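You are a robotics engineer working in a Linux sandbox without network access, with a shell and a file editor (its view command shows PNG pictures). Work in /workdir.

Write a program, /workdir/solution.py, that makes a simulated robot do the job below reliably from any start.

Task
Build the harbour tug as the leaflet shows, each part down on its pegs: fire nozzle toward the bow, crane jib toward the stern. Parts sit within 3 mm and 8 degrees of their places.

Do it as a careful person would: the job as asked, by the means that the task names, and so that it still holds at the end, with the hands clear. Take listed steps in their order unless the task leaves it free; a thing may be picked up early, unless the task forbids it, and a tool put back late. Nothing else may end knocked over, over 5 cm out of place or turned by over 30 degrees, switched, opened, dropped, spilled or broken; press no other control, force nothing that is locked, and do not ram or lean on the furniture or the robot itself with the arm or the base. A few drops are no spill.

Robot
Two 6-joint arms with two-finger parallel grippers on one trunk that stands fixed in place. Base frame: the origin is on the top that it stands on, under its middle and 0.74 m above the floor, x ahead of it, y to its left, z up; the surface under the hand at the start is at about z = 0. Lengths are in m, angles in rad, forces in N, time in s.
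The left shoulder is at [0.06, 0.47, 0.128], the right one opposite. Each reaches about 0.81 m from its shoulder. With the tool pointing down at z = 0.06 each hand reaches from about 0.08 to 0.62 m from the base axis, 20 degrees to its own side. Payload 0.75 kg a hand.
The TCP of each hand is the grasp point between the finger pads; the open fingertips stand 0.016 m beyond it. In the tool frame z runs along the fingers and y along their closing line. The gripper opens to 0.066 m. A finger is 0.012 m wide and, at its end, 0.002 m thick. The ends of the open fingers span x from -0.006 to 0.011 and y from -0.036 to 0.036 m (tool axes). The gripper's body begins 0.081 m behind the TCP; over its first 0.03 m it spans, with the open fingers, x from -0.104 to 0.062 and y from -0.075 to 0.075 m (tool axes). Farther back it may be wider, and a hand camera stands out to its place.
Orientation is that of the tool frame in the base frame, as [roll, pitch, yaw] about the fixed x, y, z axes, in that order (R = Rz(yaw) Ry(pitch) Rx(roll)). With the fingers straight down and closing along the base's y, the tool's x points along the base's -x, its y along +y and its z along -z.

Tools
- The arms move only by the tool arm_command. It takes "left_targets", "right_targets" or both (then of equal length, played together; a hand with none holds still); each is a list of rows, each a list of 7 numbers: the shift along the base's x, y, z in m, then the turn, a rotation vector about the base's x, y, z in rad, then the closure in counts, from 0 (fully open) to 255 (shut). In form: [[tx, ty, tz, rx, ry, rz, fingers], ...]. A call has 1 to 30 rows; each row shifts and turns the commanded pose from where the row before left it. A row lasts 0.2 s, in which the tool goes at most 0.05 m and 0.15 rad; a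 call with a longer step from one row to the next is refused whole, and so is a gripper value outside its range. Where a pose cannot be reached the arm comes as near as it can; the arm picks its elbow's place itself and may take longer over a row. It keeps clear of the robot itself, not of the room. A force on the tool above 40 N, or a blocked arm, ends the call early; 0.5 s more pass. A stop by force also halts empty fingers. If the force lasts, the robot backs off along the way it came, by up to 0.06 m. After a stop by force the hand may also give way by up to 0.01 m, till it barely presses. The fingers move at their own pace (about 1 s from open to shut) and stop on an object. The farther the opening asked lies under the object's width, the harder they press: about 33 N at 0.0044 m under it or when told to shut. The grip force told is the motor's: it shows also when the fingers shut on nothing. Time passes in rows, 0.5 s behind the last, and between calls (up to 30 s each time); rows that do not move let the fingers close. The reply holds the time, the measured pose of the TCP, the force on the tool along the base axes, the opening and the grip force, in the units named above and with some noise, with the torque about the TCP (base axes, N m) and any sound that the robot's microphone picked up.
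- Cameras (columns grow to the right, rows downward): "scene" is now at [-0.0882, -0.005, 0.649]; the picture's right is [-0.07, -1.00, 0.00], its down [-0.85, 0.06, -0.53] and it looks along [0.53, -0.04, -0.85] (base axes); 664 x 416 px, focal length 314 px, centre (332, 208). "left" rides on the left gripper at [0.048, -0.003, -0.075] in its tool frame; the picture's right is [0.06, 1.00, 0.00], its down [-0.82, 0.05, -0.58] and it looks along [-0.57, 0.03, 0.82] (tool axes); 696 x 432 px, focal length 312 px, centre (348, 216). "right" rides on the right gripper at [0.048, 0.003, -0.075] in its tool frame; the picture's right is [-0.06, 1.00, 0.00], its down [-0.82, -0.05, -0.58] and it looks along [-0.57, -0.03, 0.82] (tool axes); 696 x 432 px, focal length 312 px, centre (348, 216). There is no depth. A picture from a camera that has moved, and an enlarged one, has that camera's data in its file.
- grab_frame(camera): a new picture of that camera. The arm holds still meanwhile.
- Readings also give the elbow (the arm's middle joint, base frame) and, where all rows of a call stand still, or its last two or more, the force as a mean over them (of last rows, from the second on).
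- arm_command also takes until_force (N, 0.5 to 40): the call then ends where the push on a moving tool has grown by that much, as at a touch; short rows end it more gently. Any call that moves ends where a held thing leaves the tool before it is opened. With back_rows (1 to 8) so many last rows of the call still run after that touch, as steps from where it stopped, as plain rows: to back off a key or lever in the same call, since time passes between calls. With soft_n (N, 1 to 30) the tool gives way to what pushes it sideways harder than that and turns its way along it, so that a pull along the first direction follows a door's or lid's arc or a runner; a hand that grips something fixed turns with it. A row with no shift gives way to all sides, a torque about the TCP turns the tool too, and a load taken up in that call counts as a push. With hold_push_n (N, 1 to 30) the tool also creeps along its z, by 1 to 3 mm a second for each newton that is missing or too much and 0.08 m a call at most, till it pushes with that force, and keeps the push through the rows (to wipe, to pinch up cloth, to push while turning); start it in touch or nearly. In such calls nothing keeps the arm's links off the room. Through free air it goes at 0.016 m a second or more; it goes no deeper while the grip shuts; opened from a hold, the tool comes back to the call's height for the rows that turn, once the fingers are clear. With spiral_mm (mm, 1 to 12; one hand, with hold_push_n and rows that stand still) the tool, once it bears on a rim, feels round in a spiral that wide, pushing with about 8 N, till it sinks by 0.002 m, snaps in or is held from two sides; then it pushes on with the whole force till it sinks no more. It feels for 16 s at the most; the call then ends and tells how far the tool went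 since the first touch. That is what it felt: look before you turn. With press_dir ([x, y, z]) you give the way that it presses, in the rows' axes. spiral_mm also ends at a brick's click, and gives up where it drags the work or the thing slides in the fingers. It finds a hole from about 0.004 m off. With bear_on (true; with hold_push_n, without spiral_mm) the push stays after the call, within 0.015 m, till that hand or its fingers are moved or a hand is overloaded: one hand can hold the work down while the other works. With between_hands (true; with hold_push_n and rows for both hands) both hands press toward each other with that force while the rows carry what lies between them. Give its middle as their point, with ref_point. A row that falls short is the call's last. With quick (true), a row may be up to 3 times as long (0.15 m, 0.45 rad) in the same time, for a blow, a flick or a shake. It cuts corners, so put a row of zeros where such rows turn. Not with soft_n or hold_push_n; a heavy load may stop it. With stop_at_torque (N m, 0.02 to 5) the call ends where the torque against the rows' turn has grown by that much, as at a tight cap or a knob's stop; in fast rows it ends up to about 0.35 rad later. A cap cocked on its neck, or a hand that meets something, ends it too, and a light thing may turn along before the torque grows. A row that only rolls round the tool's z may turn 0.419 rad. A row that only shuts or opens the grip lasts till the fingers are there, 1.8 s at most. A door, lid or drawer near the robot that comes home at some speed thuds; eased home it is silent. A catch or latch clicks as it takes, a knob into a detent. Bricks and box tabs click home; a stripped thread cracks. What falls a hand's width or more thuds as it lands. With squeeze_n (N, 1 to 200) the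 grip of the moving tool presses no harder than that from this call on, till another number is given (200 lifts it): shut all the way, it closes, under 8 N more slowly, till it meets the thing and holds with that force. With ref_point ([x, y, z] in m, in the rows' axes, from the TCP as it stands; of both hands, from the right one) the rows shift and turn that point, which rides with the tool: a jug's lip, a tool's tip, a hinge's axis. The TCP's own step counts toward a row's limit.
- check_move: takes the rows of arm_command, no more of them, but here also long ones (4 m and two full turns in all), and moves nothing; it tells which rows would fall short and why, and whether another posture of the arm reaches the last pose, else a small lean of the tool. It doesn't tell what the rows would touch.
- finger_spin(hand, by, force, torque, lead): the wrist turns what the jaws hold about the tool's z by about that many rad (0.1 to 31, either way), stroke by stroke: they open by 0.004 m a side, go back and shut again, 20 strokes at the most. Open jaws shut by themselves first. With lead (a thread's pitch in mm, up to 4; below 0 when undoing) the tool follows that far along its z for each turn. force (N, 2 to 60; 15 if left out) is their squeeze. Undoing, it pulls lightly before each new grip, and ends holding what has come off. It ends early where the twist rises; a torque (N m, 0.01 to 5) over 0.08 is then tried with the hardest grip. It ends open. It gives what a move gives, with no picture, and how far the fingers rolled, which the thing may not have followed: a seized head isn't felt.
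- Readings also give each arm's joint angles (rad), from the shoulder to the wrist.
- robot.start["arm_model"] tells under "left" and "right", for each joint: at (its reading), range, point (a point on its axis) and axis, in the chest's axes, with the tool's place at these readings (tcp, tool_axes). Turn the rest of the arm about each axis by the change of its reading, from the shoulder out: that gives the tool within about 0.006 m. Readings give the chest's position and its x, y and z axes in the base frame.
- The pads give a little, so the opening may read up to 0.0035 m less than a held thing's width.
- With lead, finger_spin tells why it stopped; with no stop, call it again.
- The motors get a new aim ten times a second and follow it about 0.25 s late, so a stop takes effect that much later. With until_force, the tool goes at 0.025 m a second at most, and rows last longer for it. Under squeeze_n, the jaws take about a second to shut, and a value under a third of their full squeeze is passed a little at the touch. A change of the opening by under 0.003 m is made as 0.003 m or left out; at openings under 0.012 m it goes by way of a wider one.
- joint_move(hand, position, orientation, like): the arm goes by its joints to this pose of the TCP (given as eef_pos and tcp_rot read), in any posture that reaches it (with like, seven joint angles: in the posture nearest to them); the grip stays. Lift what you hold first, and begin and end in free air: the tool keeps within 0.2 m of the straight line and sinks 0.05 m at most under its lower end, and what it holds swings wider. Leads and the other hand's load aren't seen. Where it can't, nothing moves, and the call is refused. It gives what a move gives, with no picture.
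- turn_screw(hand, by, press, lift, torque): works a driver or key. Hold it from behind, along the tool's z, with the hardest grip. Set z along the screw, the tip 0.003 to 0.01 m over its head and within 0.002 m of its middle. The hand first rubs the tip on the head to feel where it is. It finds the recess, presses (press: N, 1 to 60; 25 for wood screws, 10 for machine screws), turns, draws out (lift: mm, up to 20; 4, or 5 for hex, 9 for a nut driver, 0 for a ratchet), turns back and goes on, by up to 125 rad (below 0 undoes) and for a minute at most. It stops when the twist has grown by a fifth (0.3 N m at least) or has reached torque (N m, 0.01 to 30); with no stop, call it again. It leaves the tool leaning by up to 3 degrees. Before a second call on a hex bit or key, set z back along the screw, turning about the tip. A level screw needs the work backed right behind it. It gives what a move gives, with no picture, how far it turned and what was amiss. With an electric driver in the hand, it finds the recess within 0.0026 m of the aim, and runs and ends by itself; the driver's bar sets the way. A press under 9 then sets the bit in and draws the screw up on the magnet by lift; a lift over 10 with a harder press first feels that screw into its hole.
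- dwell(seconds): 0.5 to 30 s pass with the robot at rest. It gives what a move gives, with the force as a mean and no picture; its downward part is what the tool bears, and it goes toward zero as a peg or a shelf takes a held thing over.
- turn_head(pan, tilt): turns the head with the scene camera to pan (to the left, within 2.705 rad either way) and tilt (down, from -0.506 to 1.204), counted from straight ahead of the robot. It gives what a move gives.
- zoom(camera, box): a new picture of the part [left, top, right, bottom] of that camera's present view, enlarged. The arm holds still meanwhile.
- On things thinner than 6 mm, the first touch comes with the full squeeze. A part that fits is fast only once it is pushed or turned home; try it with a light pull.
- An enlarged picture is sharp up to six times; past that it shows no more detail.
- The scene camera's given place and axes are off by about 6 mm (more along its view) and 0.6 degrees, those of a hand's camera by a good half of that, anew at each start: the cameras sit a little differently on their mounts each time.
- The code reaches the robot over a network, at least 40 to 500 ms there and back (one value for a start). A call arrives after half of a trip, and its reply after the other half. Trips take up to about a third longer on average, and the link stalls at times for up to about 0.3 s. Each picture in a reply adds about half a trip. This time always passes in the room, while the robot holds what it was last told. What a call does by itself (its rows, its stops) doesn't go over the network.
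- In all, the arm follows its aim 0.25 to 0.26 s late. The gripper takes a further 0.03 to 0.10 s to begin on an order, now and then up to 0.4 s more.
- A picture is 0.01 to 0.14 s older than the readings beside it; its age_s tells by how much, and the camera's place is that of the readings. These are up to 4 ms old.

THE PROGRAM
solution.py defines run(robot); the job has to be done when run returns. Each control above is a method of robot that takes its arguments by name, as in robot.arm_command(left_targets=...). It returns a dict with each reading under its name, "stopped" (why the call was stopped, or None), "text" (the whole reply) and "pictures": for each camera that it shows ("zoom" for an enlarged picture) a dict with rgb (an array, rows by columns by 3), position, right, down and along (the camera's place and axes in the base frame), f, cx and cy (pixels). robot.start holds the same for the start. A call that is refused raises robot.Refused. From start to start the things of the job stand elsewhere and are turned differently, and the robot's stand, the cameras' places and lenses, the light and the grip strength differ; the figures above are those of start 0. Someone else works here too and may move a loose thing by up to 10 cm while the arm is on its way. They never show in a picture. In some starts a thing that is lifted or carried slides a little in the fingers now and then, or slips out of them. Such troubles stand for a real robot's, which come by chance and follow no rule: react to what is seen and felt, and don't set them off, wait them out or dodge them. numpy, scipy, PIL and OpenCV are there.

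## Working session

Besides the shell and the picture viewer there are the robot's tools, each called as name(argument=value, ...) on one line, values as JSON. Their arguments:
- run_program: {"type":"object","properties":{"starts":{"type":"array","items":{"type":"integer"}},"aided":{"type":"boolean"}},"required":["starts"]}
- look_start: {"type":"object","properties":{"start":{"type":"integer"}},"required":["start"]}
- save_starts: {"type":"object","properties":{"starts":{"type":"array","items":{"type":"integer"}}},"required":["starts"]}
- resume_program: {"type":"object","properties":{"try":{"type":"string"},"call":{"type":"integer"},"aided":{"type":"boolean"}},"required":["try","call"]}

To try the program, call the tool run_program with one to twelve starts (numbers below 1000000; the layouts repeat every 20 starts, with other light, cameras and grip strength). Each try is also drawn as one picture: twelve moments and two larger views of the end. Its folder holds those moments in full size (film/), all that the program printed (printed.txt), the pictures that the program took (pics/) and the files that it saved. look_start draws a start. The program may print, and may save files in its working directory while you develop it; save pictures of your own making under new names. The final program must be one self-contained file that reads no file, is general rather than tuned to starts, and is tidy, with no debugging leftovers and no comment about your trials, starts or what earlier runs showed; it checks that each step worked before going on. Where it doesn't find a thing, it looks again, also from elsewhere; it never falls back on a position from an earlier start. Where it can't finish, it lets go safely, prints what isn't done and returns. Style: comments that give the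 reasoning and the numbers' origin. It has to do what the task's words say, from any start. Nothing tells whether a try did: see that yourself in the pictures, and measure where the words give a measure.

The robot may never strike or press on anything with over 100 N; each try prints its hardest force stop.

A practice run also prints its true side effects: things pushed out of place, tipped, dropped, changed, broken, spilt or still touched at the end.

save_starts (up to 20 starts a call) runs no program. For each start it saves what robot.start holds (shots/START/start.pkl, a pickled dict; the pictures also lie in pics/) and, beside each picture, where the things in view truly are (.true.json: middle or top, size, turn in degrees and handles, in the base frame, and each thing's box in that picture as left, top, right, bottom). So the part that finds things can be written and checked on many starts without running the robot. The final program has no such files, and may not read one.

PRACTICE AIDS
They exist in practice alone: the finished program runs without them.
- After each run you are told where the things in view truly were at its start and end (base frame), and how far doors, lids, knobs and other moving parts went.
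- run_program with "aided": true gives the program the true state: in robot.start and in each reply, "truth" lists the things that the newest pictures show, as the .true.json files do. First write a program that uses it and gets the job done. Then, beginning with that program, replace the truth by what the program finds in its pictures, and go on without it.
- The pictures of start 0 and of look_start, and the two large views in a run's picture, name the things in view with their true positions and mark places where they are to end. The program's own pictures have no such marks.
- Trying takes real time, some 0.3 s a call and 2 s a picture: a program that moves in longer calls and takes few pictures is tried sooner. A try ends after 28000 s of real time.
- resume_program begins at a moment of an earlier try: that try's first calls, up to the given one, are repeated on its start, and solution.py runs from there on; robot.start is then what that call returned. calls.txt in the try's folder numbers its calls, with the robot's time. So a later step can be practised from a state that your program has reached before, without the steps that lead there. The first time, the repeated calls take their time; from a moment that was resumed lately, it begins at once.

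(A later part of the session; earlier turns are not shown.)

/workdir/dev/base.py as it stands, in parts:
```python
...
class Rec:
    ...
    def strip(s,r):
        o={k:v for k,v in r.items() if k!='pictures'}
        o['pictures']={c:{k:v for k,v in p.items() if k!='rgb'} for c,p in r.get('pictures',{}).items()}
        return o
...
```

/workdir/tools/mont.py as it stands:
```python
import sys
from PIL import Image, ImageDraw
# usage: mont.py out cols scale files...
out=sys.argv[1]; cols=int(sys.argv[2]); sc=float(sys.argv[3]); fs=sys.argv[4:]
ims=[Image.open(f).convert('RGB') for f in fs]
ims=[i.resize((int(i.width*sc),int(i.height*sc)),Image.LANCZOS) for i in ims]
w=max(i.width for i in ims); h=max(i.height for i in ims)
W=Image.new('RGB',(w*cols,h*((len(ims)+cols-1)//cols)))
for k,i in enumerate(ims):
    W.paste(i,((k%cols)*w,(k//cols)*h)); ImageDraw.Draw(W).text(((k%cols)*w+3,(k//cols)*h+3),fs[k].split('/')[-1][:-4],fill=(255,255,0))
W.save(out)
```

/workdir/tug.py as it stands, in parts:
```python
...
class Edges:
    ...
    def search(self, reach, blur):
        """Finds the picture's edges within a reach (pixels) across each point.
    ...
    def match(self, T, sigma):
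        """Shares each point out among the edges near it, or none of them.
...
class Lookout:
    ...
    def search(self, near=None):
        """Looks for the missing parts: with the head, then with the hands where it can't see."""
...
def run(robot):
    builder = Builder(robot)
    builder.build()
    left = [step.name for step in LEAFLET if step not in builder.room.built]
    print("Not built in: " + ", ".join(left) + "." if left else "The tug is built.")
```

```bash
cd /workdir; cat > dev/pics.py <<'E'
"""pics.py out cols scale run:n run:n ... : montage of the pictures of these calls"""
from fitmodel import *
import subprocess,functools
get=functools.lru_cache(None)(load_log)
fs=[]
for a in sys.argv[4:]:
    r,n=a.split(':'); L=get(r if '_' in r else '%s_start%s'%(sorted(glob.glob(f'/workdir/runs/*_start{r}'))[-1].split('/')[-1][:3],r))
    for k in n.split(','):
        lo,_,hi=k.partition('-'); fs+=[e['file'] for e in L[int(lo):int(hi or lo)+1] if 'file' in e]
subprocess.run([sys.executable,'/workdir/tools/mont.py']+sys.argv[1:4]+fs)
E
./py dev/pics.py /tmp/a.png 3 0.6 44:582,587,592 42:1377,1385 41:803-805,831; f=runs/019_start41/notes.txt; n=$(grep -n "PICK mast" $f | head -1 | cut -d: -f1); sed -n "$((n)),$((n+40))p" $f | cut -c1-180
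```

```text
 798 PICK mast left cost 8.38 direct False width 21.60 lean 30.00 at [ 450.43   24.3     0.39   -0.26    0.09 -178.31] q [-0.67  1.11  0.69 -0.56  1.28  1.53]
 800    part mast q 0.70 [-0.89 -0.28  0.84  0.27  0.23 -0.2 ] z 1.24
 802    pick miss [ 2.01 -0.17  0.78]
 803    grip gap 17.20 of 21.60 [-0.22  1.99 -1.46 -0.5  -0.12  0.45]
 805    load q 0.26 [-1.14  1.39 -1.07  1.08  3.68 -0.78]
 805    load q 0.33 [-4.09  1.25  1.94  2.24  6.23 -0.28]
 805    load q 0.41 [-2.51  0.23  0.65 17.18  6.52 25.26]
 805 MISHAP the mast is not to be seen in the fingers
 826    route left grade 0 height 195.20 pull 0
 830 SET DOWN mast [120. -60.   0.   0.   0. 150.]
 831    load q 0.24 [-1.18 -1.62 -1.12  0.35  3.28  0.08]
 831    load q 0.21 [ 5.19 -0.93  2.24 -0.36 19.32 -0.02]
 831    load q 0.39 [-1.25  0.37 -0.3  16.96  7.26 24.57]
 831 MISHAP the mast is not to be seen in the fingers
 941    route left grade 0 height 97.83 pull 0
 944 SET DOWN mast [ 210. -120.    0.   -0.   -0. -120.]
 945    load q 0.28 [-1.57  1.63 -0.73  0.73 -0.43  1.1 ]
 945    load q 0.22 [ 9.09 -0.64  4.83 -1.44 37.9   0.13]
 945    load q 0.74 [-6.01  0.27  6.3  16.56  6.35 25.14]
 947    down at [ 208.82 -122.85   -0.24   -0.36   -0.29 -120.25]
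 951    route left grade 0 height 115.04 pull 0
 955    route right grade 0 height 107.00 pull 0
 958 PICK mast right cost 0.18 direct True width 18 lean 0.00 at [ 208.82 -122.85    0.     -0.     -0.   -120.25] q [ 1.16  0.47  1.75 -0.03  0.94  1.78]
 960    part mast q 0.71 [-0.15 -0.19  0.45 -0.06  0.04  0.21] z 0.45
 962    pick miss [-0.89  1.76 -0.02]
 963    grip gap 17.20 of 18 [1.51 0.45 0.62 0.14 0.05 0.  ]
 965    load q 0.73 [-0.04 -0.07  0.39 -0.02 -0.23 -0.01]
 965    route right grade 1 height 78.35 pull 0
 965    route right grade 0 height 118.35 pull 0
 973    load q 0.75 [-0.03 -0.03  0.08  0.03  0.04  0.06]
 973    tug right q 0.69 reach 2.70 maha 11.82 [ 0.35 -0.83  0.1  -0.24 -0.26 -0.04]
 973    support q 0.70 307.03 [ 0.02  0.03 -0.03  0.01  0.09  0.02]
 973    aim moved [-0.37  0.03 -0.33 -0.17 -0.25 -0.05] q [ 0.97  0.61  1.07 -0.03  1.47 -2.11]
 974    stage 20 [ 0.02  0.66 -1.18 -0.03 -0.08  0.11]
 975    stage 12 [-1.14  0.19  0.11 -0.02  0.04 -0.04]
 976    pushed 2 [-0.3  -0.29 -0.36 -0.16 -0.18 -0.  ]
 977    load q 0.75 [-0.03  0.04  0.03 -0.03 -0.01 -0.  ]
 977    seen [-0.34 -0.26 -0.39 -0.15 -0.15  0.  ]
 983    tug right q 0.68 reach 2.75 maha 10.09 [ 1.04 -0.8  -0.18 -0.23 -0.24  0.  ]
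 983 CHECK mast q 0.75 [-0.15 -0.16 -0.01  0.37  0.09 -0.07]
 983    route right grade 0 height 221.78 pull 0
```

View /tmp/a.png

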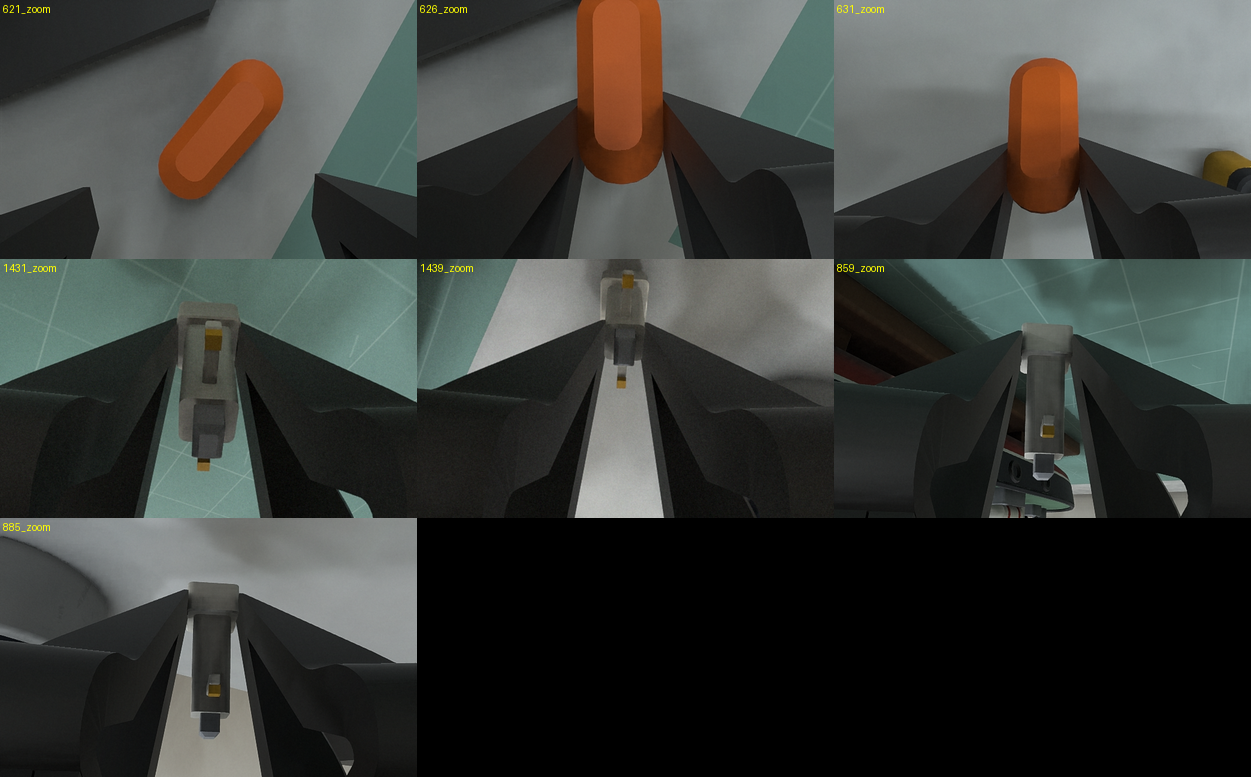

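```bash
cd /workdir; cat > dev/slips.py <<'E'
import sys,re,glob,numpy as np
for f in sorted(glob.glob(f'/workdir/runs/{sys.argv[1]}*/notes.txt')):
    name=None; first=False
    for l in open(f):
        if 'PICK' in l: name=l.split('PICK')[1].split('cost')[0].strip(); first=True; lean=re.search(r'lean (\S+)',l)[1]
        m=re.match(r'\s*(\d+)\s+load q (\S+) \[(.*)\]',l)
        if m:
            v=np.array(m[3].split(),float)
            if float(m[2])<0.55 or np.abs(v[:3]).max()>(2.2 if first else 0.9) or np.abs(v[3:]).max()>3: print(f.split('/')[-2],m[1],name,lean,'first' if first else '',m[2],v)
            first=False
        if 'MISHAP' in l or 'LOST' in l: print(f.split('/')[-2],l.strip()[:130])
E
./py dev/slips.py 019 | grep -v "42 14[0-9][0-9]\|42 139"
```

```text
019_start40 369 capstan right 0.00  0.68 [-0.2   0.17 -0.71  1.05 -6.38  0.02]
019_start40 564 lifeboat right 15.00  0.63 [-0.07  0.14  0.96 -1.19 -3.12 -0.47]
019_start40 697 deckhouse left 15.00 first 0.50 [-0.21  0.05  0.65 -0.08 -0.26 -0.28]
019_start40 697 deckhouse left 15.00  0.63 [-4.2   0.09 -0.44 -0.2  -0.38 -0.31]
019_start40 1171 MISHAP the radar doesn't sit in its place
019_start40 1352 MISHAP the radar is nowhere to be seen
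019_start40 1528 MISHAP the radar is nowhere to be seen
019_start41 254 towing winch right 15.00  0.51 [-0.74  0.37  3.82 -0.1  -1.77  0.3 ]
019_start41 254 towing winch right 15.00  0.54 [-1.11 -0.27  4.79 -0.7  -4.48 -0.04]
019_start41 254 towing winch right 15.00  0.54 [-1.02 -0.31  4.49 -0.79 -4.6  -0.06]
019_start41 258 towing winch right 15.00  0.70 [-0.39  0.25  1.06 -0.07 -0.18  0.05]
019_start41 290 capstan right 0.00  0.72 [-0.86  0.01 -2.06  0.48 -0.82 -0.  ]
019_start41 360 crane post left 15.00  0.54 [ 1.59 -0.08  1.98 -0.46  5.11  0.68]
019_start41 360 crane post left 15.00  0.47 [ 2.    0.11  0.53 -0.93 11.64  0.61]
019_start41 360 crane post left 15.00  0.48 [ 1.78  0.03  1.   -0.55 10.91  1.14]
019_start41 370 crane post left 15.00  0.46 [-0.71 -0.    1.66 -0.23  3.99  0.24]
019_start41 370 crane post left 15.00  0.61 [ 3.700e-01 -1.000e-02  3.470e+00 -4.000e-01  2.247e+01  1.200e-01]
019_start41 370 MISHAP the crane post has shifted too far in the fingers
019_start41 390 crane post left 15.00  0.74 [ 0.24  0.04  0.81 -0.27 -7.29  0.03]
019_start41 457 lifeboat right 30.00  0.81 [-1.12 -0.02  2.88 -0.07  0.54  0.02]
019_start41 538 MISHAP the left arm was stopped: stopped in row 6 (left hand): the held thing left the tool; the commanded pose is now the mea
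019_start41 539 LOST near [396.89 319.13  52.75]
019_start41 708 smoke stack right 15.00  0.72 [-0.33  0.03  1.35 -0.06  0.01  0.15]
019_start41 745 smoke stack left 15.00  0.74 [-0.54 -0.01  3.65  0.12 -0.11 -0.08]
019_start41 805 mast left 30.00 first 0.26 [-1.14  1.39 -1.07  1.08  3.68 -0.78]
019_start41 805 mast left 30.00  0.33 [-4.09  1.25  1.94  2.24  6.23 -0.28]
019_start41 805 mast left 30.00  0.41 [-2.51  0.23  0.65 17.18  6.52 25.26]
019_start41 805 MISHAP the mast is not to be seen in the fingers
019_start41 831 mast left 30.00  0.24 [-1.18 -1.62 -1.12  0.35  3.28  0.08]
019_start41 831 mast left 30.00  0.21 [ 5.19 -0.93  2.24 -0.36 19.32 -0.02]
019_start41 831 mast left 30.00  0.39 [-1.25  0.37 -0.3  16.96  7.26 24.57]
019_start41 831 MISHAP the mast is not to be seen in the fingers
019_start41 945 mast left 30.00  0.28 [-1.57  1.63 -0.73  0.73 -0.43  1.1 ]
019_start41 945 mast left 30.00  0.22 [ 9.09 -0.64  4.83 -1.44 37.9   0.13]
019_start41 945 mast left 30.00  0.74 [-6.01  0.27  6.3  16.56  6.35 25.14]
019_start42 495 MISHAP the towing winch is no longer there
019_start42 722 lifeboat right 30.00  0.41 [1.07 0.45 0.49 0.17 2.06 1.52]
019_start42 722 lifeboat right 30.00  0.65 [ 0.79  0.37 -1.42 -0.9   9.8   1.55]
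019_start42 763 life raft right 0.00  0.72 [ 0.06  0.01  1.69  0.06  0.3  -0.03]
019_start42 835 life raft left 15.00 first 0.79 [-0.62  0.04 -0.03 -0.09 -5.69  0.14]
019_start42 885 MISHAP the life raft doesn't go onto its pegs
019_start42 934 life raft left 15.00  0.81 [-0.59 -0.01  1.53  0.01 -0.01 -0.02]
019_start42 1385 mast left 0.00  0.27 [-1.16 -0.31 -0.58 -1.24 -1.43 -0.89]
019_start42 1385 mast left 0.00  0.48 [  7.82  -2.04  13.16  -1.56 -20.34   1.98]
019_start42 1385 mast left 0.00  0.35 [-10.43  -5.75   6.24  -0.68  -0.32   8.42]
019_start42 1385 MISHAP the mast is not to be seen in the fingers
019_start43 223 towing post left 0.00  0.75 [ 0.09  0.04  1.55  0.04  0.46 -0.05]
019_start44 243 MISHAP the bollard is no longer there
019_start44 324 deck hatch right 0.00  0.75 [ 0.05  0.05  3.   -0.23 -0.81 -0.  ]
019_start44 351 towing post right 15.00  0.71 [ 0.38 -0.    3.43  0.16 -0.21 -0.09]
019_start44 489 anchor windlass left 15.00  0.72 [-0.68  0.02  2.53 -0.1  -0.99  0.15]
019_start44 587 lifeboat right 15.00 first 0.07 [-0.71  0.27 -0.56  0.12  0.29 -0.02]
019_start44 587 lifeboat right 15.00  0.12 [-17.06   0.28  -6.72  -0.14  -4.52   0.94]
019_start44 587 lifeboat right 15.00  0.51 [  7.59  -1.02   6.66   6.45   2.27 -40.67]
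019_start44 592 lifeboat right 15.00  0.32 [ 0.54 -0.05  0.23 -0.45 -1.41  0.9 ]
019_start44 592 lifeboat right 15.00  0.75 [  2.92   0.56  -5.03   1.7  -39.55  -1.42]
019_start44 593 MISHAP the right arm was stopped: stopped in row 5 (right hand): the force on the tool passed its limit at 46 N (the readings 
019_start44 1153 MISHAP there is no free place for the lifeboat
019_start44 1712 MISHAP there is no free place for the lifeboat
019_start45 659 MISHAP the crane jib doesn't sit in its place
019_start45 857 MISHAP the crane jib is nowhere to be seen
019_start45 1042 MISHAP the crane jib is nowhere to be seen
019_start46 201 bollard left 30.00  0.67 [-0.33  0.02 -0.4   0.28  5.96 -0.29]
019_start46 506 life raft right 0.00  0.74 [ 0.11 -0.01  2.5  -0.05 -0.02 -0.11]
019_start46 525 MISHAP the life raft is no longer there
019_start46 588 deckhouse left 30.00  0.47 [-5.45  0.01  2.74  0.03 -0.6  -0.08]
019_start46 588 deckhouse left 30.00  0.67 [-2.61  0.01  4.55 -0.02 -0.53 -0.08]
019_start46 783 roof right 0.00  0.71 [ 0.12 -0.    2.39  0.01 -0.6   0.03]
019_start46 831 MISHAP the right hand doesn't get down to the radar
019_start46 859 radar left 0.00  0.69 [-0.04  0.01  0.93 -0.02  0.24 -0.04]
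019_start47 175 deck hatch right 0.00  0.78 [-0.    0.04  2.59 -0.08 -0.15 -0.05]
019_start47 674 life raft left 15.00  0.77 [-0.28 -0.02  2.88  0.1  -1.56  0.  ]
019_start47 697 MISHAP the left arm was stopped: stopped in row 6 (left hand): the held thing left the tool; the commanded pose is now the mea
019_start47 698 LOST near [310.7  334.19  51.1 ]
019_start47 710 MISHAP the deckhouse is no longer there
```

```bash
cd /workdir; ls; wc -l src/*; cat build.sh; cat src/00_head.py src/10_geometry.py src/20_paint.py
```

```text
__pycache__
build.sh
dev
final.py
pics
py
rooms
runs
shots
solution.py
src
start0
tools
tug.py
   16 src/00_head.py
  251 src/10_geometry.py
    8 src/20_paint.py
  189 src/25_kit.py
  150 src/30_vision.py
   89 src/35_fit.py
   52 src/36_scan.py
  170 src/37_survey.py
  301 src/40_arm.py
   64 src/45_gauge.py
  122 src/50_room.py
  128 src/55_plan.py
  219 src/60_look.py
  247 src/70_build.py
 2006 total
#!/bin/bash
# tug.py: development build (lines marked #D are switched on); final.py: the same without them
cd /workdir
cat src/*.py | sed -E 's/^( *)#D /\1/' > tug.py
cat src/*.py | grep -vE '^ *#D ' > final.py
"""Builds the harbour tug: twenty parts, each found, picked up and set on its pegs."""

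import collections
import contextlib
import copy
import dataclasses
import functools
import itertools
import math
import re

import cv2
import numpy as np
from scipy.spatial.transform import Rotation
#D from devlog import note, tw, keep

# --------------------------------------------------------------------------
# Rigid motions. Lengths are in mm throughout; only the robot's calls use m.
# --------------------------------------------------------------------------

UP = np.array([0.0, 0.0, 1.0])
DEG = math.pi / 180


def pose(place=(0, 0, 0), turn=None):
    T = np.eye(4)
    T[:3, 3] = place
    if turn is not None:
        T[:3, :3] = turn
    return T


def rotation(vector):
    return cv2.Rodrigues(np.array(vector, float))[0]


def rotation_vector(R):
    return Rotation.from_matrix(R).as_rotvec()


def upright(x, y, z, yaw=0.0):
    return pose((x, y, z), rotation((0, 0, yaw)))


def raised(T, height):
    return pose((0, 0, height)) @ T


def inverse(T):
    return pose(-T[:3, :3].T @ T[:3, 3], T[:3, :3].T)


def carry(T, points):
    return np.asarray(points) @ T[:3, :3].T + T[:3, 3]


def twist(step):
    """The pose for a shift and a rotation vector."""
    return pose(step[:3], rotation(step[3:]))


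def untwist(T):
    return np.concatenate([T[:3, 3], rotation_vector(T[:3, :3])])


def yaw_of(T):
    return math.atan2(T[1, 0] - T[0, 1], T[0, 0] + T[1, 1])


def tilt_of(T):
    return math.acos(np.clip(T[2, 2], -1, 1))


def wrap(angle):
    return (angle + math.pi) % (2 * math.pi) - math.pi


def unit(v):
    v = np.asarray(v, float)
    return v / np.maximum(np.linalg.norm(v, axis=-1, keepdims=True), 1e-12)


def spread(mm, degrees):
    """Covariance of a pose from its standard deviations (one, or one an axis)."""
    sigma = np.concatenate([np.ones(3) * mm, np.ones(3) * DEG * np.array(degrees)])
    return np.diag(sigma ** 2)


def adjoint(T):
    """Takes a small twist from the frame that T carries into the outer one."""
    A = np.zeros((6, 6))
    A[:3, :3] = A[3:, 3:] = T[:3, :3]
    A[:3, 3:] = np.cross(T[:3, 3], T[:3, :3].T).T
    return A


# --------------------------------------------------------------------------
# Shapes: every piece is a skin over a stack of rings.
# --------------------------------------------------------------------------

def rounded(length, width, radius, z):
    """A level ring: a rectangle whose corners are arcs of four facets."""
    if radius == 0:
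        return np.array([[sx * length / 2, sy * width / 2, z]
                         for sx, sy in ((1, 1), (-1, 1), (-1, -1), (1, -1))])
    return np.array([
        [sx * (length / 2 - radius) + radius * math.cos(a),
         sy * (width / 2 - radius) + radius * math.sin(a), z]
        for k, (sx, sy) in enumerate(((1, 1), (-1, 1), (-1, -1), (1, -1)))
        for a in (k + np.arange(5) / 4) * math.pi / 2])


def loft(paint, rings, at=(0, 0, 0)):
    """Rings are (length, width, corner radius, z), from the bottom up."""
    return paint, np.array([rounded(*ring) for ring in rings]) + at


def block(paint, length, width, z0, z1, radius=0, bevel=0, at=(0, 0, 0)):
    rings = [(length, width, radius, z0), (length, width, radius, z1 - bevel)]
    if bevel:
        rings.append((length - 2 * bevel, width - 2 * bevel,
                      radius and max(radius - bevel, 0.2), z1))
    return loft(paint, rings, at)


def lathe(paint, profile, at=(0, 0, 0), axis=(0, 0, 1), facets=16):
    """A turned piece; the profile is (radius, distance along the axis)."""
    axis = unit(axis)
    u = unit(np.cross((0, 1, 0) if abs(axis[1]) < 0.9 else (0, 0, 1), axis))
    angles = np.arange(facets)[:, None] * 2 * math.pi / facets
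    circle = np.cos(angles) * u + np.sin(angles) * np.cross(axis, u)
    return paint, np.array([r * circle + h * axis + at for r, h in profile])


class Shape:
    """The edges, faces and convex solids of a list of (paint, rings) pieces.

    With `solids`, only so many of the first pieces hide what is behind them.
    """

    def __init__(self, pieces, solids=None):
        self.pieces = pieces
        ends, sides, quads, normals, paints = [], [], [], [], []
        self.solids = []
        first = 0
        for number, (paint, rings) in enumerate(pieces):
            levels, n = rings.shape[:2]
            ahead = np.roll(rings, -1, axis=1)
            walls = np.stack([rings[:-1], ahead[:-1], ahead[1:], rings[1:]], 2)
            # Each cap is a fan of triangles, kept as quads with a double corner.
            low, high = (np.broadcast_to(r.mean(0), r.shape) for r in rings[[0, -1]])
            faces = np.concatenate([np.stack([low, low, ahead[0], rings[0]], 1)[None], walls,
                                    np.stack([rings[-1], ahead[-1], high, high], 1)[None]])
            normal = unit(np.cross(faces[:, :, 2] - faces[:, :, 0], faces[:, :, 3] - faces[:, :, 1]))
            index = first + np.arange((levels + 1) * n).reshape(levels + 1, n)
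            ends += [np.stack([rings, ahead], 2), np.stack([rings[:-1], rings[1:]], 2)]
            sides += [np.stack([index[:-1], index[1:]], 2),
                      np.stack([np.roll(index, 1, axis=1), index], 2)[1:-1]]
            quads.append(faces.reshape(-1, 4, 3))
            normals.append(normal.reshape(-1, 3))
            paints += [PAINT_INDEX[paint]] * index.size
            first += index.size
            if solids is None or number < solids:
                self._cut_into_solids(rings, faces, normal)
        self.ends = np.concatenate([e.reshape(-1, 2, 3) for e in ends])
        self.sides = np.concatenate([s.reshape(-1, 2) for s in sides])
        self.quads = np.concatenate(quads)
        self.normals = np.concatenate(normals)
        self.paints = np.array(paints)
        self.middles = self.quads.mean(1)
        a, b = self.sides.T
        self.convex = np.sum((self.middles[b] - self.middles[a]) * self.normals[a], 1) < 1e-6
        # Facets of a round piece meet at 22.5 degrees and are shaded smoothly.
        self.sharp = np.sum(self.normals[a] * self.normals[b], 1) < math.cos(27 * DEG)
        self.corners = np.concatenate([rings.reshape(-1, 3) for _, rings in pieces])
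        self.low, self.high = self.corners.min(0), self.corners.max(0)
        self.middle = (self.low + self.high) / 2
        self.radius = np.linalg.norm(self.corners - self.middle, axis=1).max()

    def _cut_into_solids(self, rings, faces, normal):
        """Cuts a piece at its waists, so that each length of it is convex."""
        middle = faces[:, 0].mean(1)
        waists = [k for k in range(1, len(rings) - 1)
                  if (middle[k + 1] - middle[k]) @ normal[k, 0] > 1e-6]
        cuts = [0] + waists + [len(rings) - 1]
        for lo, hi in zip(cuts, cuts[1:]):
            n = np.concatenate([normal[lo + 1:hi + 1].reshape(-1, 3), normal[[0, -1], 0]])
            points = rings[lo:hi + 1].reshape(-1, 3)
            centre = points.mean(0)
            self.solids.append((n, (points @ n.T).max(0), centre,
                                np.linalg.norm(points - centre, axis=1).max()))

    def hides(self, eye, points, margin=-0.05):
        """Which points lie behind or in this shape, grown by the margin.

        The default shrinks it a hair, so that it doesn't hide its own edges.
        """
        hidden = np.zeros(len(points), bool)
        rays = points - eye
        length = np.linalg.norm(rays, axis=1)
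        for n, offset, centre, radius in self.solids:
            to = centre - eye
            along = np.minimum(rays @ to / length, length)
            miss = to @ to - 2 * along * (rays @ to) / length + along ** 2
            near = np.flatnonzero((miss < (radius + 2 * abs(margin)) ** 2) & ~hidden)
            if len(near):
                rate = rays[near] @ n.T
                rate[np.abs(rate) < 1e-9] = 1e-9
                t = (offset + margin - n @ eye) / rate
                enter = np.where(rate < 0, t, 0).max(1)
                hidden[near] = enter < np.where(rate > 0, t, 1).min(1).clip(max=1)
        return hidden

    def distance(self, points):
        """How far outside the shape the points lie, at least."""
        return np.min([(points @ n.T - offset).max(1) for n, offset, _, _ in self.solids], 0)

    def cloud(self):
        """Points all over the shape: 3 mm apart on a part, more on larger things."""
        spacing = max(3, self.radius / 25)
        points = []
        for a, b, c, d in self.quads:
            s, t = (np.linspace(0, 1, 2 + int(np.linalg.norm(side, axis=1).max() / spacing))
                    for side in ((b - a, c - d), (d - a, c - b)))
            s, t = s[:, None], t[:, None, None]
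            points.append(((1 - t) * (a + s * (b - a)) + t * (d + s * (c - d))).reshape(-1, 3))
        points = np.vstack(points)
        return points[np.unique((points / spacing * 1.5).round(), axis=0, return_index=True)[1]]

    def outline(self, eye, step):
        """Points, about a step apart, on the edges that face the eye.

        Gives the points, their edges, their places along these (0 to 1), the
        face on the inner side of each, and whether they are on a silhouette.
        """
        front = np.sum((eye - self.middles) * self.normals, 1) > 0
        a, b = front[self.sides].T
        rim = (a != b) & self.convex
        edges = np.flatnonzero(rim | (a & b & self.sharp))
        span = self.ends[edges, 1] - self.ends[edges, 0]
        sight = unit(self.ends[edges, 0] - eye)
        seen = np.linalg.norm(np.cross(span, sight), axis=1)
        total = np.cumsum(seen)
        marks = np.arange(step / 2, total[-1], step)
        k = np.searchsorted(total, marks)
        share = 1 - (total[k] - marks) / seen[k]
        edge = edges[k]
        points = self.ends[edge, 0] + share[:, None] * span[k]
        face = np.where(a[edge], *self.sides[edge].T)
        return points, edge, share, face, rim[edge]

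    def surface(self, eye, count):
        """About so many points, spread evenly over the faces that the eye sees."""
        q = self.quads
        area = np.linalg.norm(np.cross(q[:, 2] - q[:, 0], q[:, 3] - q[:, 1]), axis=1)
        seen = area * np.sum(unit(eye - self.middles) * self.normals, 1).clip(min=0)
        total = np.cumsum(seen)
        k = np.arange(count) + 0.5
        face = np.searchsorted(total, k / count * total[-1])
        # The R2 low-discrepancy sequence, kept a little off the faces' borders.
        s, t = (0.1 + 0.8 * (k * c % 1)[:, None] for c in (0.7548777, 0.5698403))
        q = q[face]
        points = (1 - t) * ((1 - s) * q[:, 0] + s * q[:, 1]) + t * ((1 - s) * q[:, 3] + s * q[:, 2])
        return points, face



# The colour of each paint on a face that looks up, where the mat and the
# table together have a brightness of 155.
PAINTS = {
    "yellow": (150, 118, 38), "orange": (208, 102, 42), "red": (165, 42, 38), "blue": (48, 76, 118),
    "brown": (138, 96, 60), "tan": (172, 150, 105), "white": (210, 206, 200), "grey": (128, 130, 131),
    "black": (54, 55, 54), "peg": (163, 163, 165), "roofing": (153, 156, 153), "glass": (35, 55, 65)}
PAINT_INDEX = {name: k for k, name in enumerate(PAINTS)}
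```

```bash
cd /workdir; cat src/25_kit.py
```

```text
# --------------------------------------------------------------------------
# The kit, as measured in close-up pictures. Each part's origin is the middle
# of its underside, and its x points to the bow once it is built in.
# --------------------------------------------------------------------------

PEG_HEIGHT = 7
DECK_HEIGHT = 66
BOTH = (1, -1)


def foot(paint, length, width, height=10):
    return block(paint, length, width, 0, height, 2, 0.6)


def peg(length, width, x=0, y=0, z=0):
    return block("peg", length, width, 0, PEG_HEIGHT, bevel=1.3, at=(x, y, z))


def hull_ring(inset, z):
    """The deck's border: two superelliptic ends joined by straight sides."""
    a = np.linspace(0, math.pi / 2, 17)
    c, s = np.cos(a).clip(min=0), np.sin(a)
    bow = np.c_[49.2 + (140.8 - inset) * c ** 0.829, (66.1 - inset) * s ** 1.143]
    stern = np.c_[-128.7 - (61.3 - inset) * c ** 0.747, (66.1 - inset) * s ** 0.747]
    port = np.vstack([bow, stern[::-1]])
    ring = np.vstack([port, port[-2:0:-1] * (1, -1)])
    return np.c_[ring, np.full(len(ring), z)]


HULL_PEGS = [peg(12, 18, -158), peg(7, 24, -114), peg(12, 26, -70), peg(11, 9, -60, 48),
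             peg(19, 8, -70, -48), peg(16, 16, -10), peg(10, 10, 70), peg(9, 20, 130),
             *[peg(13, 6, -140, 44 * s) for s in BOTH], *[peg(16, 7, 30, 48 * s) for s in BOTH],
             lathe("peg", [(4, 0), (4, 5.7), (2.7, 7)], (168, 0, 0))]
RAIL = ("black", np.array([hull_ring(0, -2), hull_ring(0, 0.4), hull_ring(3.5, 0.4), hull_ring(3.5, 0)]))
HULL = Shape(HULL_PEGS + [RAIL], solids=len(HULL_PEGS))

SHAPES = {name: Shape(pieces) for name, pieces in {
    "bollard": [
        foot("yellow", 22, 13),
        *[lathe("black", [(3.2, 9.5), (3.2, 17.6), (4.2, 18.6), (4.2, 19)], (6 * s, 0, 0)) for s in BOTH]],
    "deck hatch": [
        foot("brown", 26, 32, 12),
        *[block("black", 21, 0.6, 11, 12.05, at=(0, y, 0)) for y in (-9, -3, 3, 9)]],
    "towing post": [
        foot("black", 15, 38),
        *[lathe("black", [(4.5, 9.5), (4.5, 27)], (0, 11 * s, 0)) for s in BOTH],
        lathe("black", [(3, -19), (3, 19)], (0, 0, 20), (0, 1, 0))],
    "towing winch": [
        foot("blue", 28, 44),
        *[lathe("blue", [(12, 17), (12, 21)], (0, 0, 18), (0, s, 0)) for s in BOTH],
        lathe("tan", [(8.6, -17), (8.6, 17)], (0, 0, 18), (0, 1, 0))],
    "capstan": [
        lathe("grey", [(7.5, 0), (7.5, 11), (6, 12.1), (4.5, 15), (4.7, 18), (7, 20), (5, 22)])],
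    "anchor windlass": [
        foot("grey", 18, 36), block("grey", 14, 10, 9.5, 22.5, 2, 0.8),
        *[lathe("black", [(6, 5), (4, 9), (4, 13), (6, 17)], (0, 0, 16), (0, s, 0)) for s in BOTH]],
    "crane post": [
        foot("orange", 20, 16), block("orange", 16, 13, 9.5, 36, 3), peg(10, 7, z=36)],
    "lifeboat": [
        foot("grey", 30, 15),
        loft("orange", [(33, 10.5, 4, 9.5), (46, 19, 9, 18), (32, 10, 4, 23)])],
    "life raft": [
        foot("grey", 26, 14),
        lathe("white", [(3.8, -13), (6.5, -11), (6.5, 11), (3.8, 13)], (0, 0, 15), (1, 0, 0)),
        *[lathe("red", [(6.6, -1), (6.6, 1)], (6 * s, 0, 15), (1, 0, 0)) for s in BOTH]],
    "deckhouse": [
        block("white", 130, 52, 0, 26, 5, 0.6), block("roofing", 120, 44, 25, 26.2),
        peg(22, 12, 10, 0, 26), peg(8, 6, 54, 0, 26), *[peg(10, 6, -50, 15 * s, 26) for s in BOTH],
        block("brown", 11.3, 52.3, 1.5, 22, at=(-44.4, 0, 0)),
        *[lathe("glass", [(3.2, -26.15), (3.2, 26.15)], (x, 0, 16), (0, 1, 0)) for x in (-20, 0, 20, 40)]],
    "crane jib": [
        foot("orange", 28, 15, 14),
        lathe("orange", [(3.5, 0), (2.2, 40.3)], (-11, 0, 9.3), (-1, 0, 0.32), facets=6),
        block("black", 2, 2, 14, 21, at=(-48.3, 0, 0))],
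    "wheelhouse": [
        block("white", 42, 40, 0, 25, 3, 0.6), peg(20, 14, z=25),
        *[block("glass", 9.4, 40.3, 11.7, 22, at=(11.5 * k, 0, 0)) for k in (-1, 0, 1)],
        *[block("glass", 42.3, 9.4, 11.7, 22, at=(0, 11.5 * k, 0)) for k in (-1, 0, 1)]],
    "fire nozzle": [
        foot("red", 15, 14, 12), lathe("red", [(4, 11), (4, 19), (2, 21)]),
        lathe("red", [(2.7, 0), (2.7, 10.8), (1.6, 17.8)], (0, 0, 18), (1, 0, 0.4))],
    "smoke stack": [
        block("yellow", 20, 15, 0, 26, 5), block("black", 20, 15, 26, 35, 5, 1.1),
        *[lathe("grey", [(2.6, 34), (2.6, 40)], (4 * s, 0, 0)) for s in BOTH]],
    "roof": [block("red", 50, 46, 0, 10, 5, 0.6), peg(10, 7, z=10)],
    "mast": [
        foot("white", 18, 18, 11), loft("white", [(13, 13, 2, 10.5), (12, 12, 2, 44)]), peg(6, 9, z=44),
        block("white", 3, 38, 36.3, 39), *[block("yellow", 3, 3, 39, 42, at=(0, 17 * s, 0)) for s in BOTH]],
    "radar": [foot("blue", 14, 16, 11), block("blue", 6, 38, 11.5, 16, 1, 0.5)],
}.items()}

# The leaflet's steps 2 to 7, part by part: what each stands on, and where on that.
Step = collections.namedtuple("Step", "name support place")
LEAFLET = [Step(*step) for step in (
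    ("bollard", "hull", (-140, 44, 0)), ("bollard", "hull", (-140, -44, 0)),
    ("deck hatch", "hull", (-158, 0, 0)), ("towing post", "hull", (-114, 0, 0)),
    ("towing winch", "hull", (-70, 0, 0)),
    ("capstan", "hull", (168, 0, 0)), ("anchor windlass", "hull", (130, 0, 0)),
    ("crane post", "hull", (-60, 48, 0)), ("lifeboat", "hull", (-70, -48, 0)),
    ("life raft", "hull", (30, 48, 0)), ("life raft", "hull", (30, -48, 0)),
    ("deckhouse", "hull", (30, 0, 0)), ("crane jib", "crane post", (0, 0, 36)),
    ("wheelhouse", "deckhouse", (10, 0, 26)), ("fire nozzle", "deckhouse", (54, 0, 26)),
    ("smoke stack", "deckhouse", (-50, 15, 26)), ("smoke stack", "deckhouse", (-50, -15, 26)),
    ("roof", "wheelhouse", (0, 0, 25)), ("mast", "roof", (0, 0, 10)), ("radar", "mast", (0, 0, 44)))]
STEP_OF = {step.name: step for step in LEAFLET}

# How high above its underside the fingertips take a part, and its width
# between them along x and y; None where something sticks out that way.
GRIPS = {
    "bollard": (3, 22, 13), "deck hatch": (3, 26, 32), "towing post": (3, 15, 38), "towing winch": (3, 28, 44),
    "capstan": (3, None, 15), "anchor windlass": (3, 18, 36), "crane post": (3, 20, 16), "lifeboat": (3, None, 19),
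    "life raft": (3, 26, 14), "deckhouse": (10, None, 52), "crane jib": (3, None, 15), "wheelhouse": (8, 42, 40),
    "fire nozzle": (3, None, 14), "smoke stack": (8, 20, 15), "roof": (3, 50, 46), "mast": (3, 18, None),
    "radar": (3, 14, None)}

# These have a front and a back; the others look the same after a half turn.
ONE_WAY = {"deckhouse", "crane jib", "fire nozzle"}

# The leaflets are A3 cards that lean back; the origin is the middle of the foot.
CARD_WIDTH, CARD_HEIGHT, CARD_LEAN = 420, 297, 30 * DEG


def on_card(across, upward):
    return np.stack(np.broadcast_arrays(upward * math.sin(CARD_LEAN), across, upward * math.cos(CARD_LEAN)), -1)


def card_border(inset):
    share = np.linspace(0.03, 0.97, 14)
    return np.vstack([*(on_card((share - 0.5) * CARD_WIDTH, up) for up in (inset, CARD_HEIGHT - inset)),
                      *(on_card(s * (CARD_WIDTH / 2 - inset), share * CARD_HEIGHT) for s in BOTH)])


CARD = Shape([("white", np.array([
    [on_card(s * CARD_WIDTH / 2, up) + (back, 0, 0) for s, back in ((1, deep), (1, 0), (-1, 0), (-1, deep))]
    for up, deep in ((0, 150), (CARD_HEIGHT, 1))]))])

# What stands in the way of hands and eyes: the hull on its stand, and the
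# robot's own post and arm bases.
HULL_BODY = Shape([("black", np.array([hull_ring(0, z)[::2] for z in (-DECK_HEIGHT, 0)])),
                   block("brown", 324, 104, -DECK_HEIGHT, 14 - DECK_HEIGHT)])
ROBOT_BODY = Shape([
    lathe("black", [(52, 0), (52, 50), (42, 130)]), lathe("black", [(20, 0), (20, 430)], (0, 0, 100), (-0.25, 0, 1)),
    *[piece for s in BOTH for piece in (
        block("black", 204, 204, 0, 8, 84, at=(60, 470 * s, 0)),
        lathe("black", [(68, 0), (68, 80), (40, 150)], (60, 470 * s, 0)),
        block("black", 140, 108, 0, 60, at=(-80, 470 * s, 0)))]])

# The corners of the part of the table on which the kit is looked for.
TABLE = ((-70, -880), (640, 640))

TIP_REACH = 16    # from the TCP to the fingertips
TIP_X = 4         # the tips' middle lies this far to the camera's side


# Sections through a finger: its span in the tool's x, its inner and outer
# faces beyond half the opening, and the distance from the tip.
FINGER = [(-22, 24, 7, 28, 92), (-27, 29, 7, 28, 72), (-17.7, 17.9, 4.5, 22.5, 46), (-1, 9, -0.13, 1.42, 0)]


def finger_pieces(gap, sections):
    return [("black", np.array([
        [[x, s * (gap / 2 + y), TIP_REACH - back] for x, y in ((x1, y1), (x0, y1), (x0, y0), (x1, y0))[::s]]
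        for x0, x1, y0, y1, back in sections])) for s in BOTH]


def fingertips(gap):
    """The last 46 mm of both fingers, which are true enough to be fitted."""
    shape = Shape(finger_pieces(gap, FINGER[2:]))
    # The real fingers go on where this model is cut off: no edge shows there.
    cut = shape.ends[:, :, 2].max(1) < TIP_REACH - 45
    shape.sharp &= ~cut
    shape.convex &= ~cut
    return shape


@functools.lru_cache(maxsize=None)
def hand(gap):
    """The fingers, their rail, the camera, the box opposite it and the wrist."""
    return Shape(finger_pieces(gap, FINGER) + [
        block("black", 54, 154, -105, -74, at=(5, 0, 0)), block("black", 38, 24, -97, -72, at=(44, 0, 0)),
        block("black", 98, 60, -145, -95, at=(-71, 0, 0)), block("black", 74, 64, -215, -100, at=(-5, 0, 0))])


@functools.lru_cache(maxsize=None)
def hand_cloud(gap):
    """Points all over the hand, closest together on the fingertips."""
    return np.vstack([fingertips(gap).cloud, hand(gap).cloud[::2]])
```

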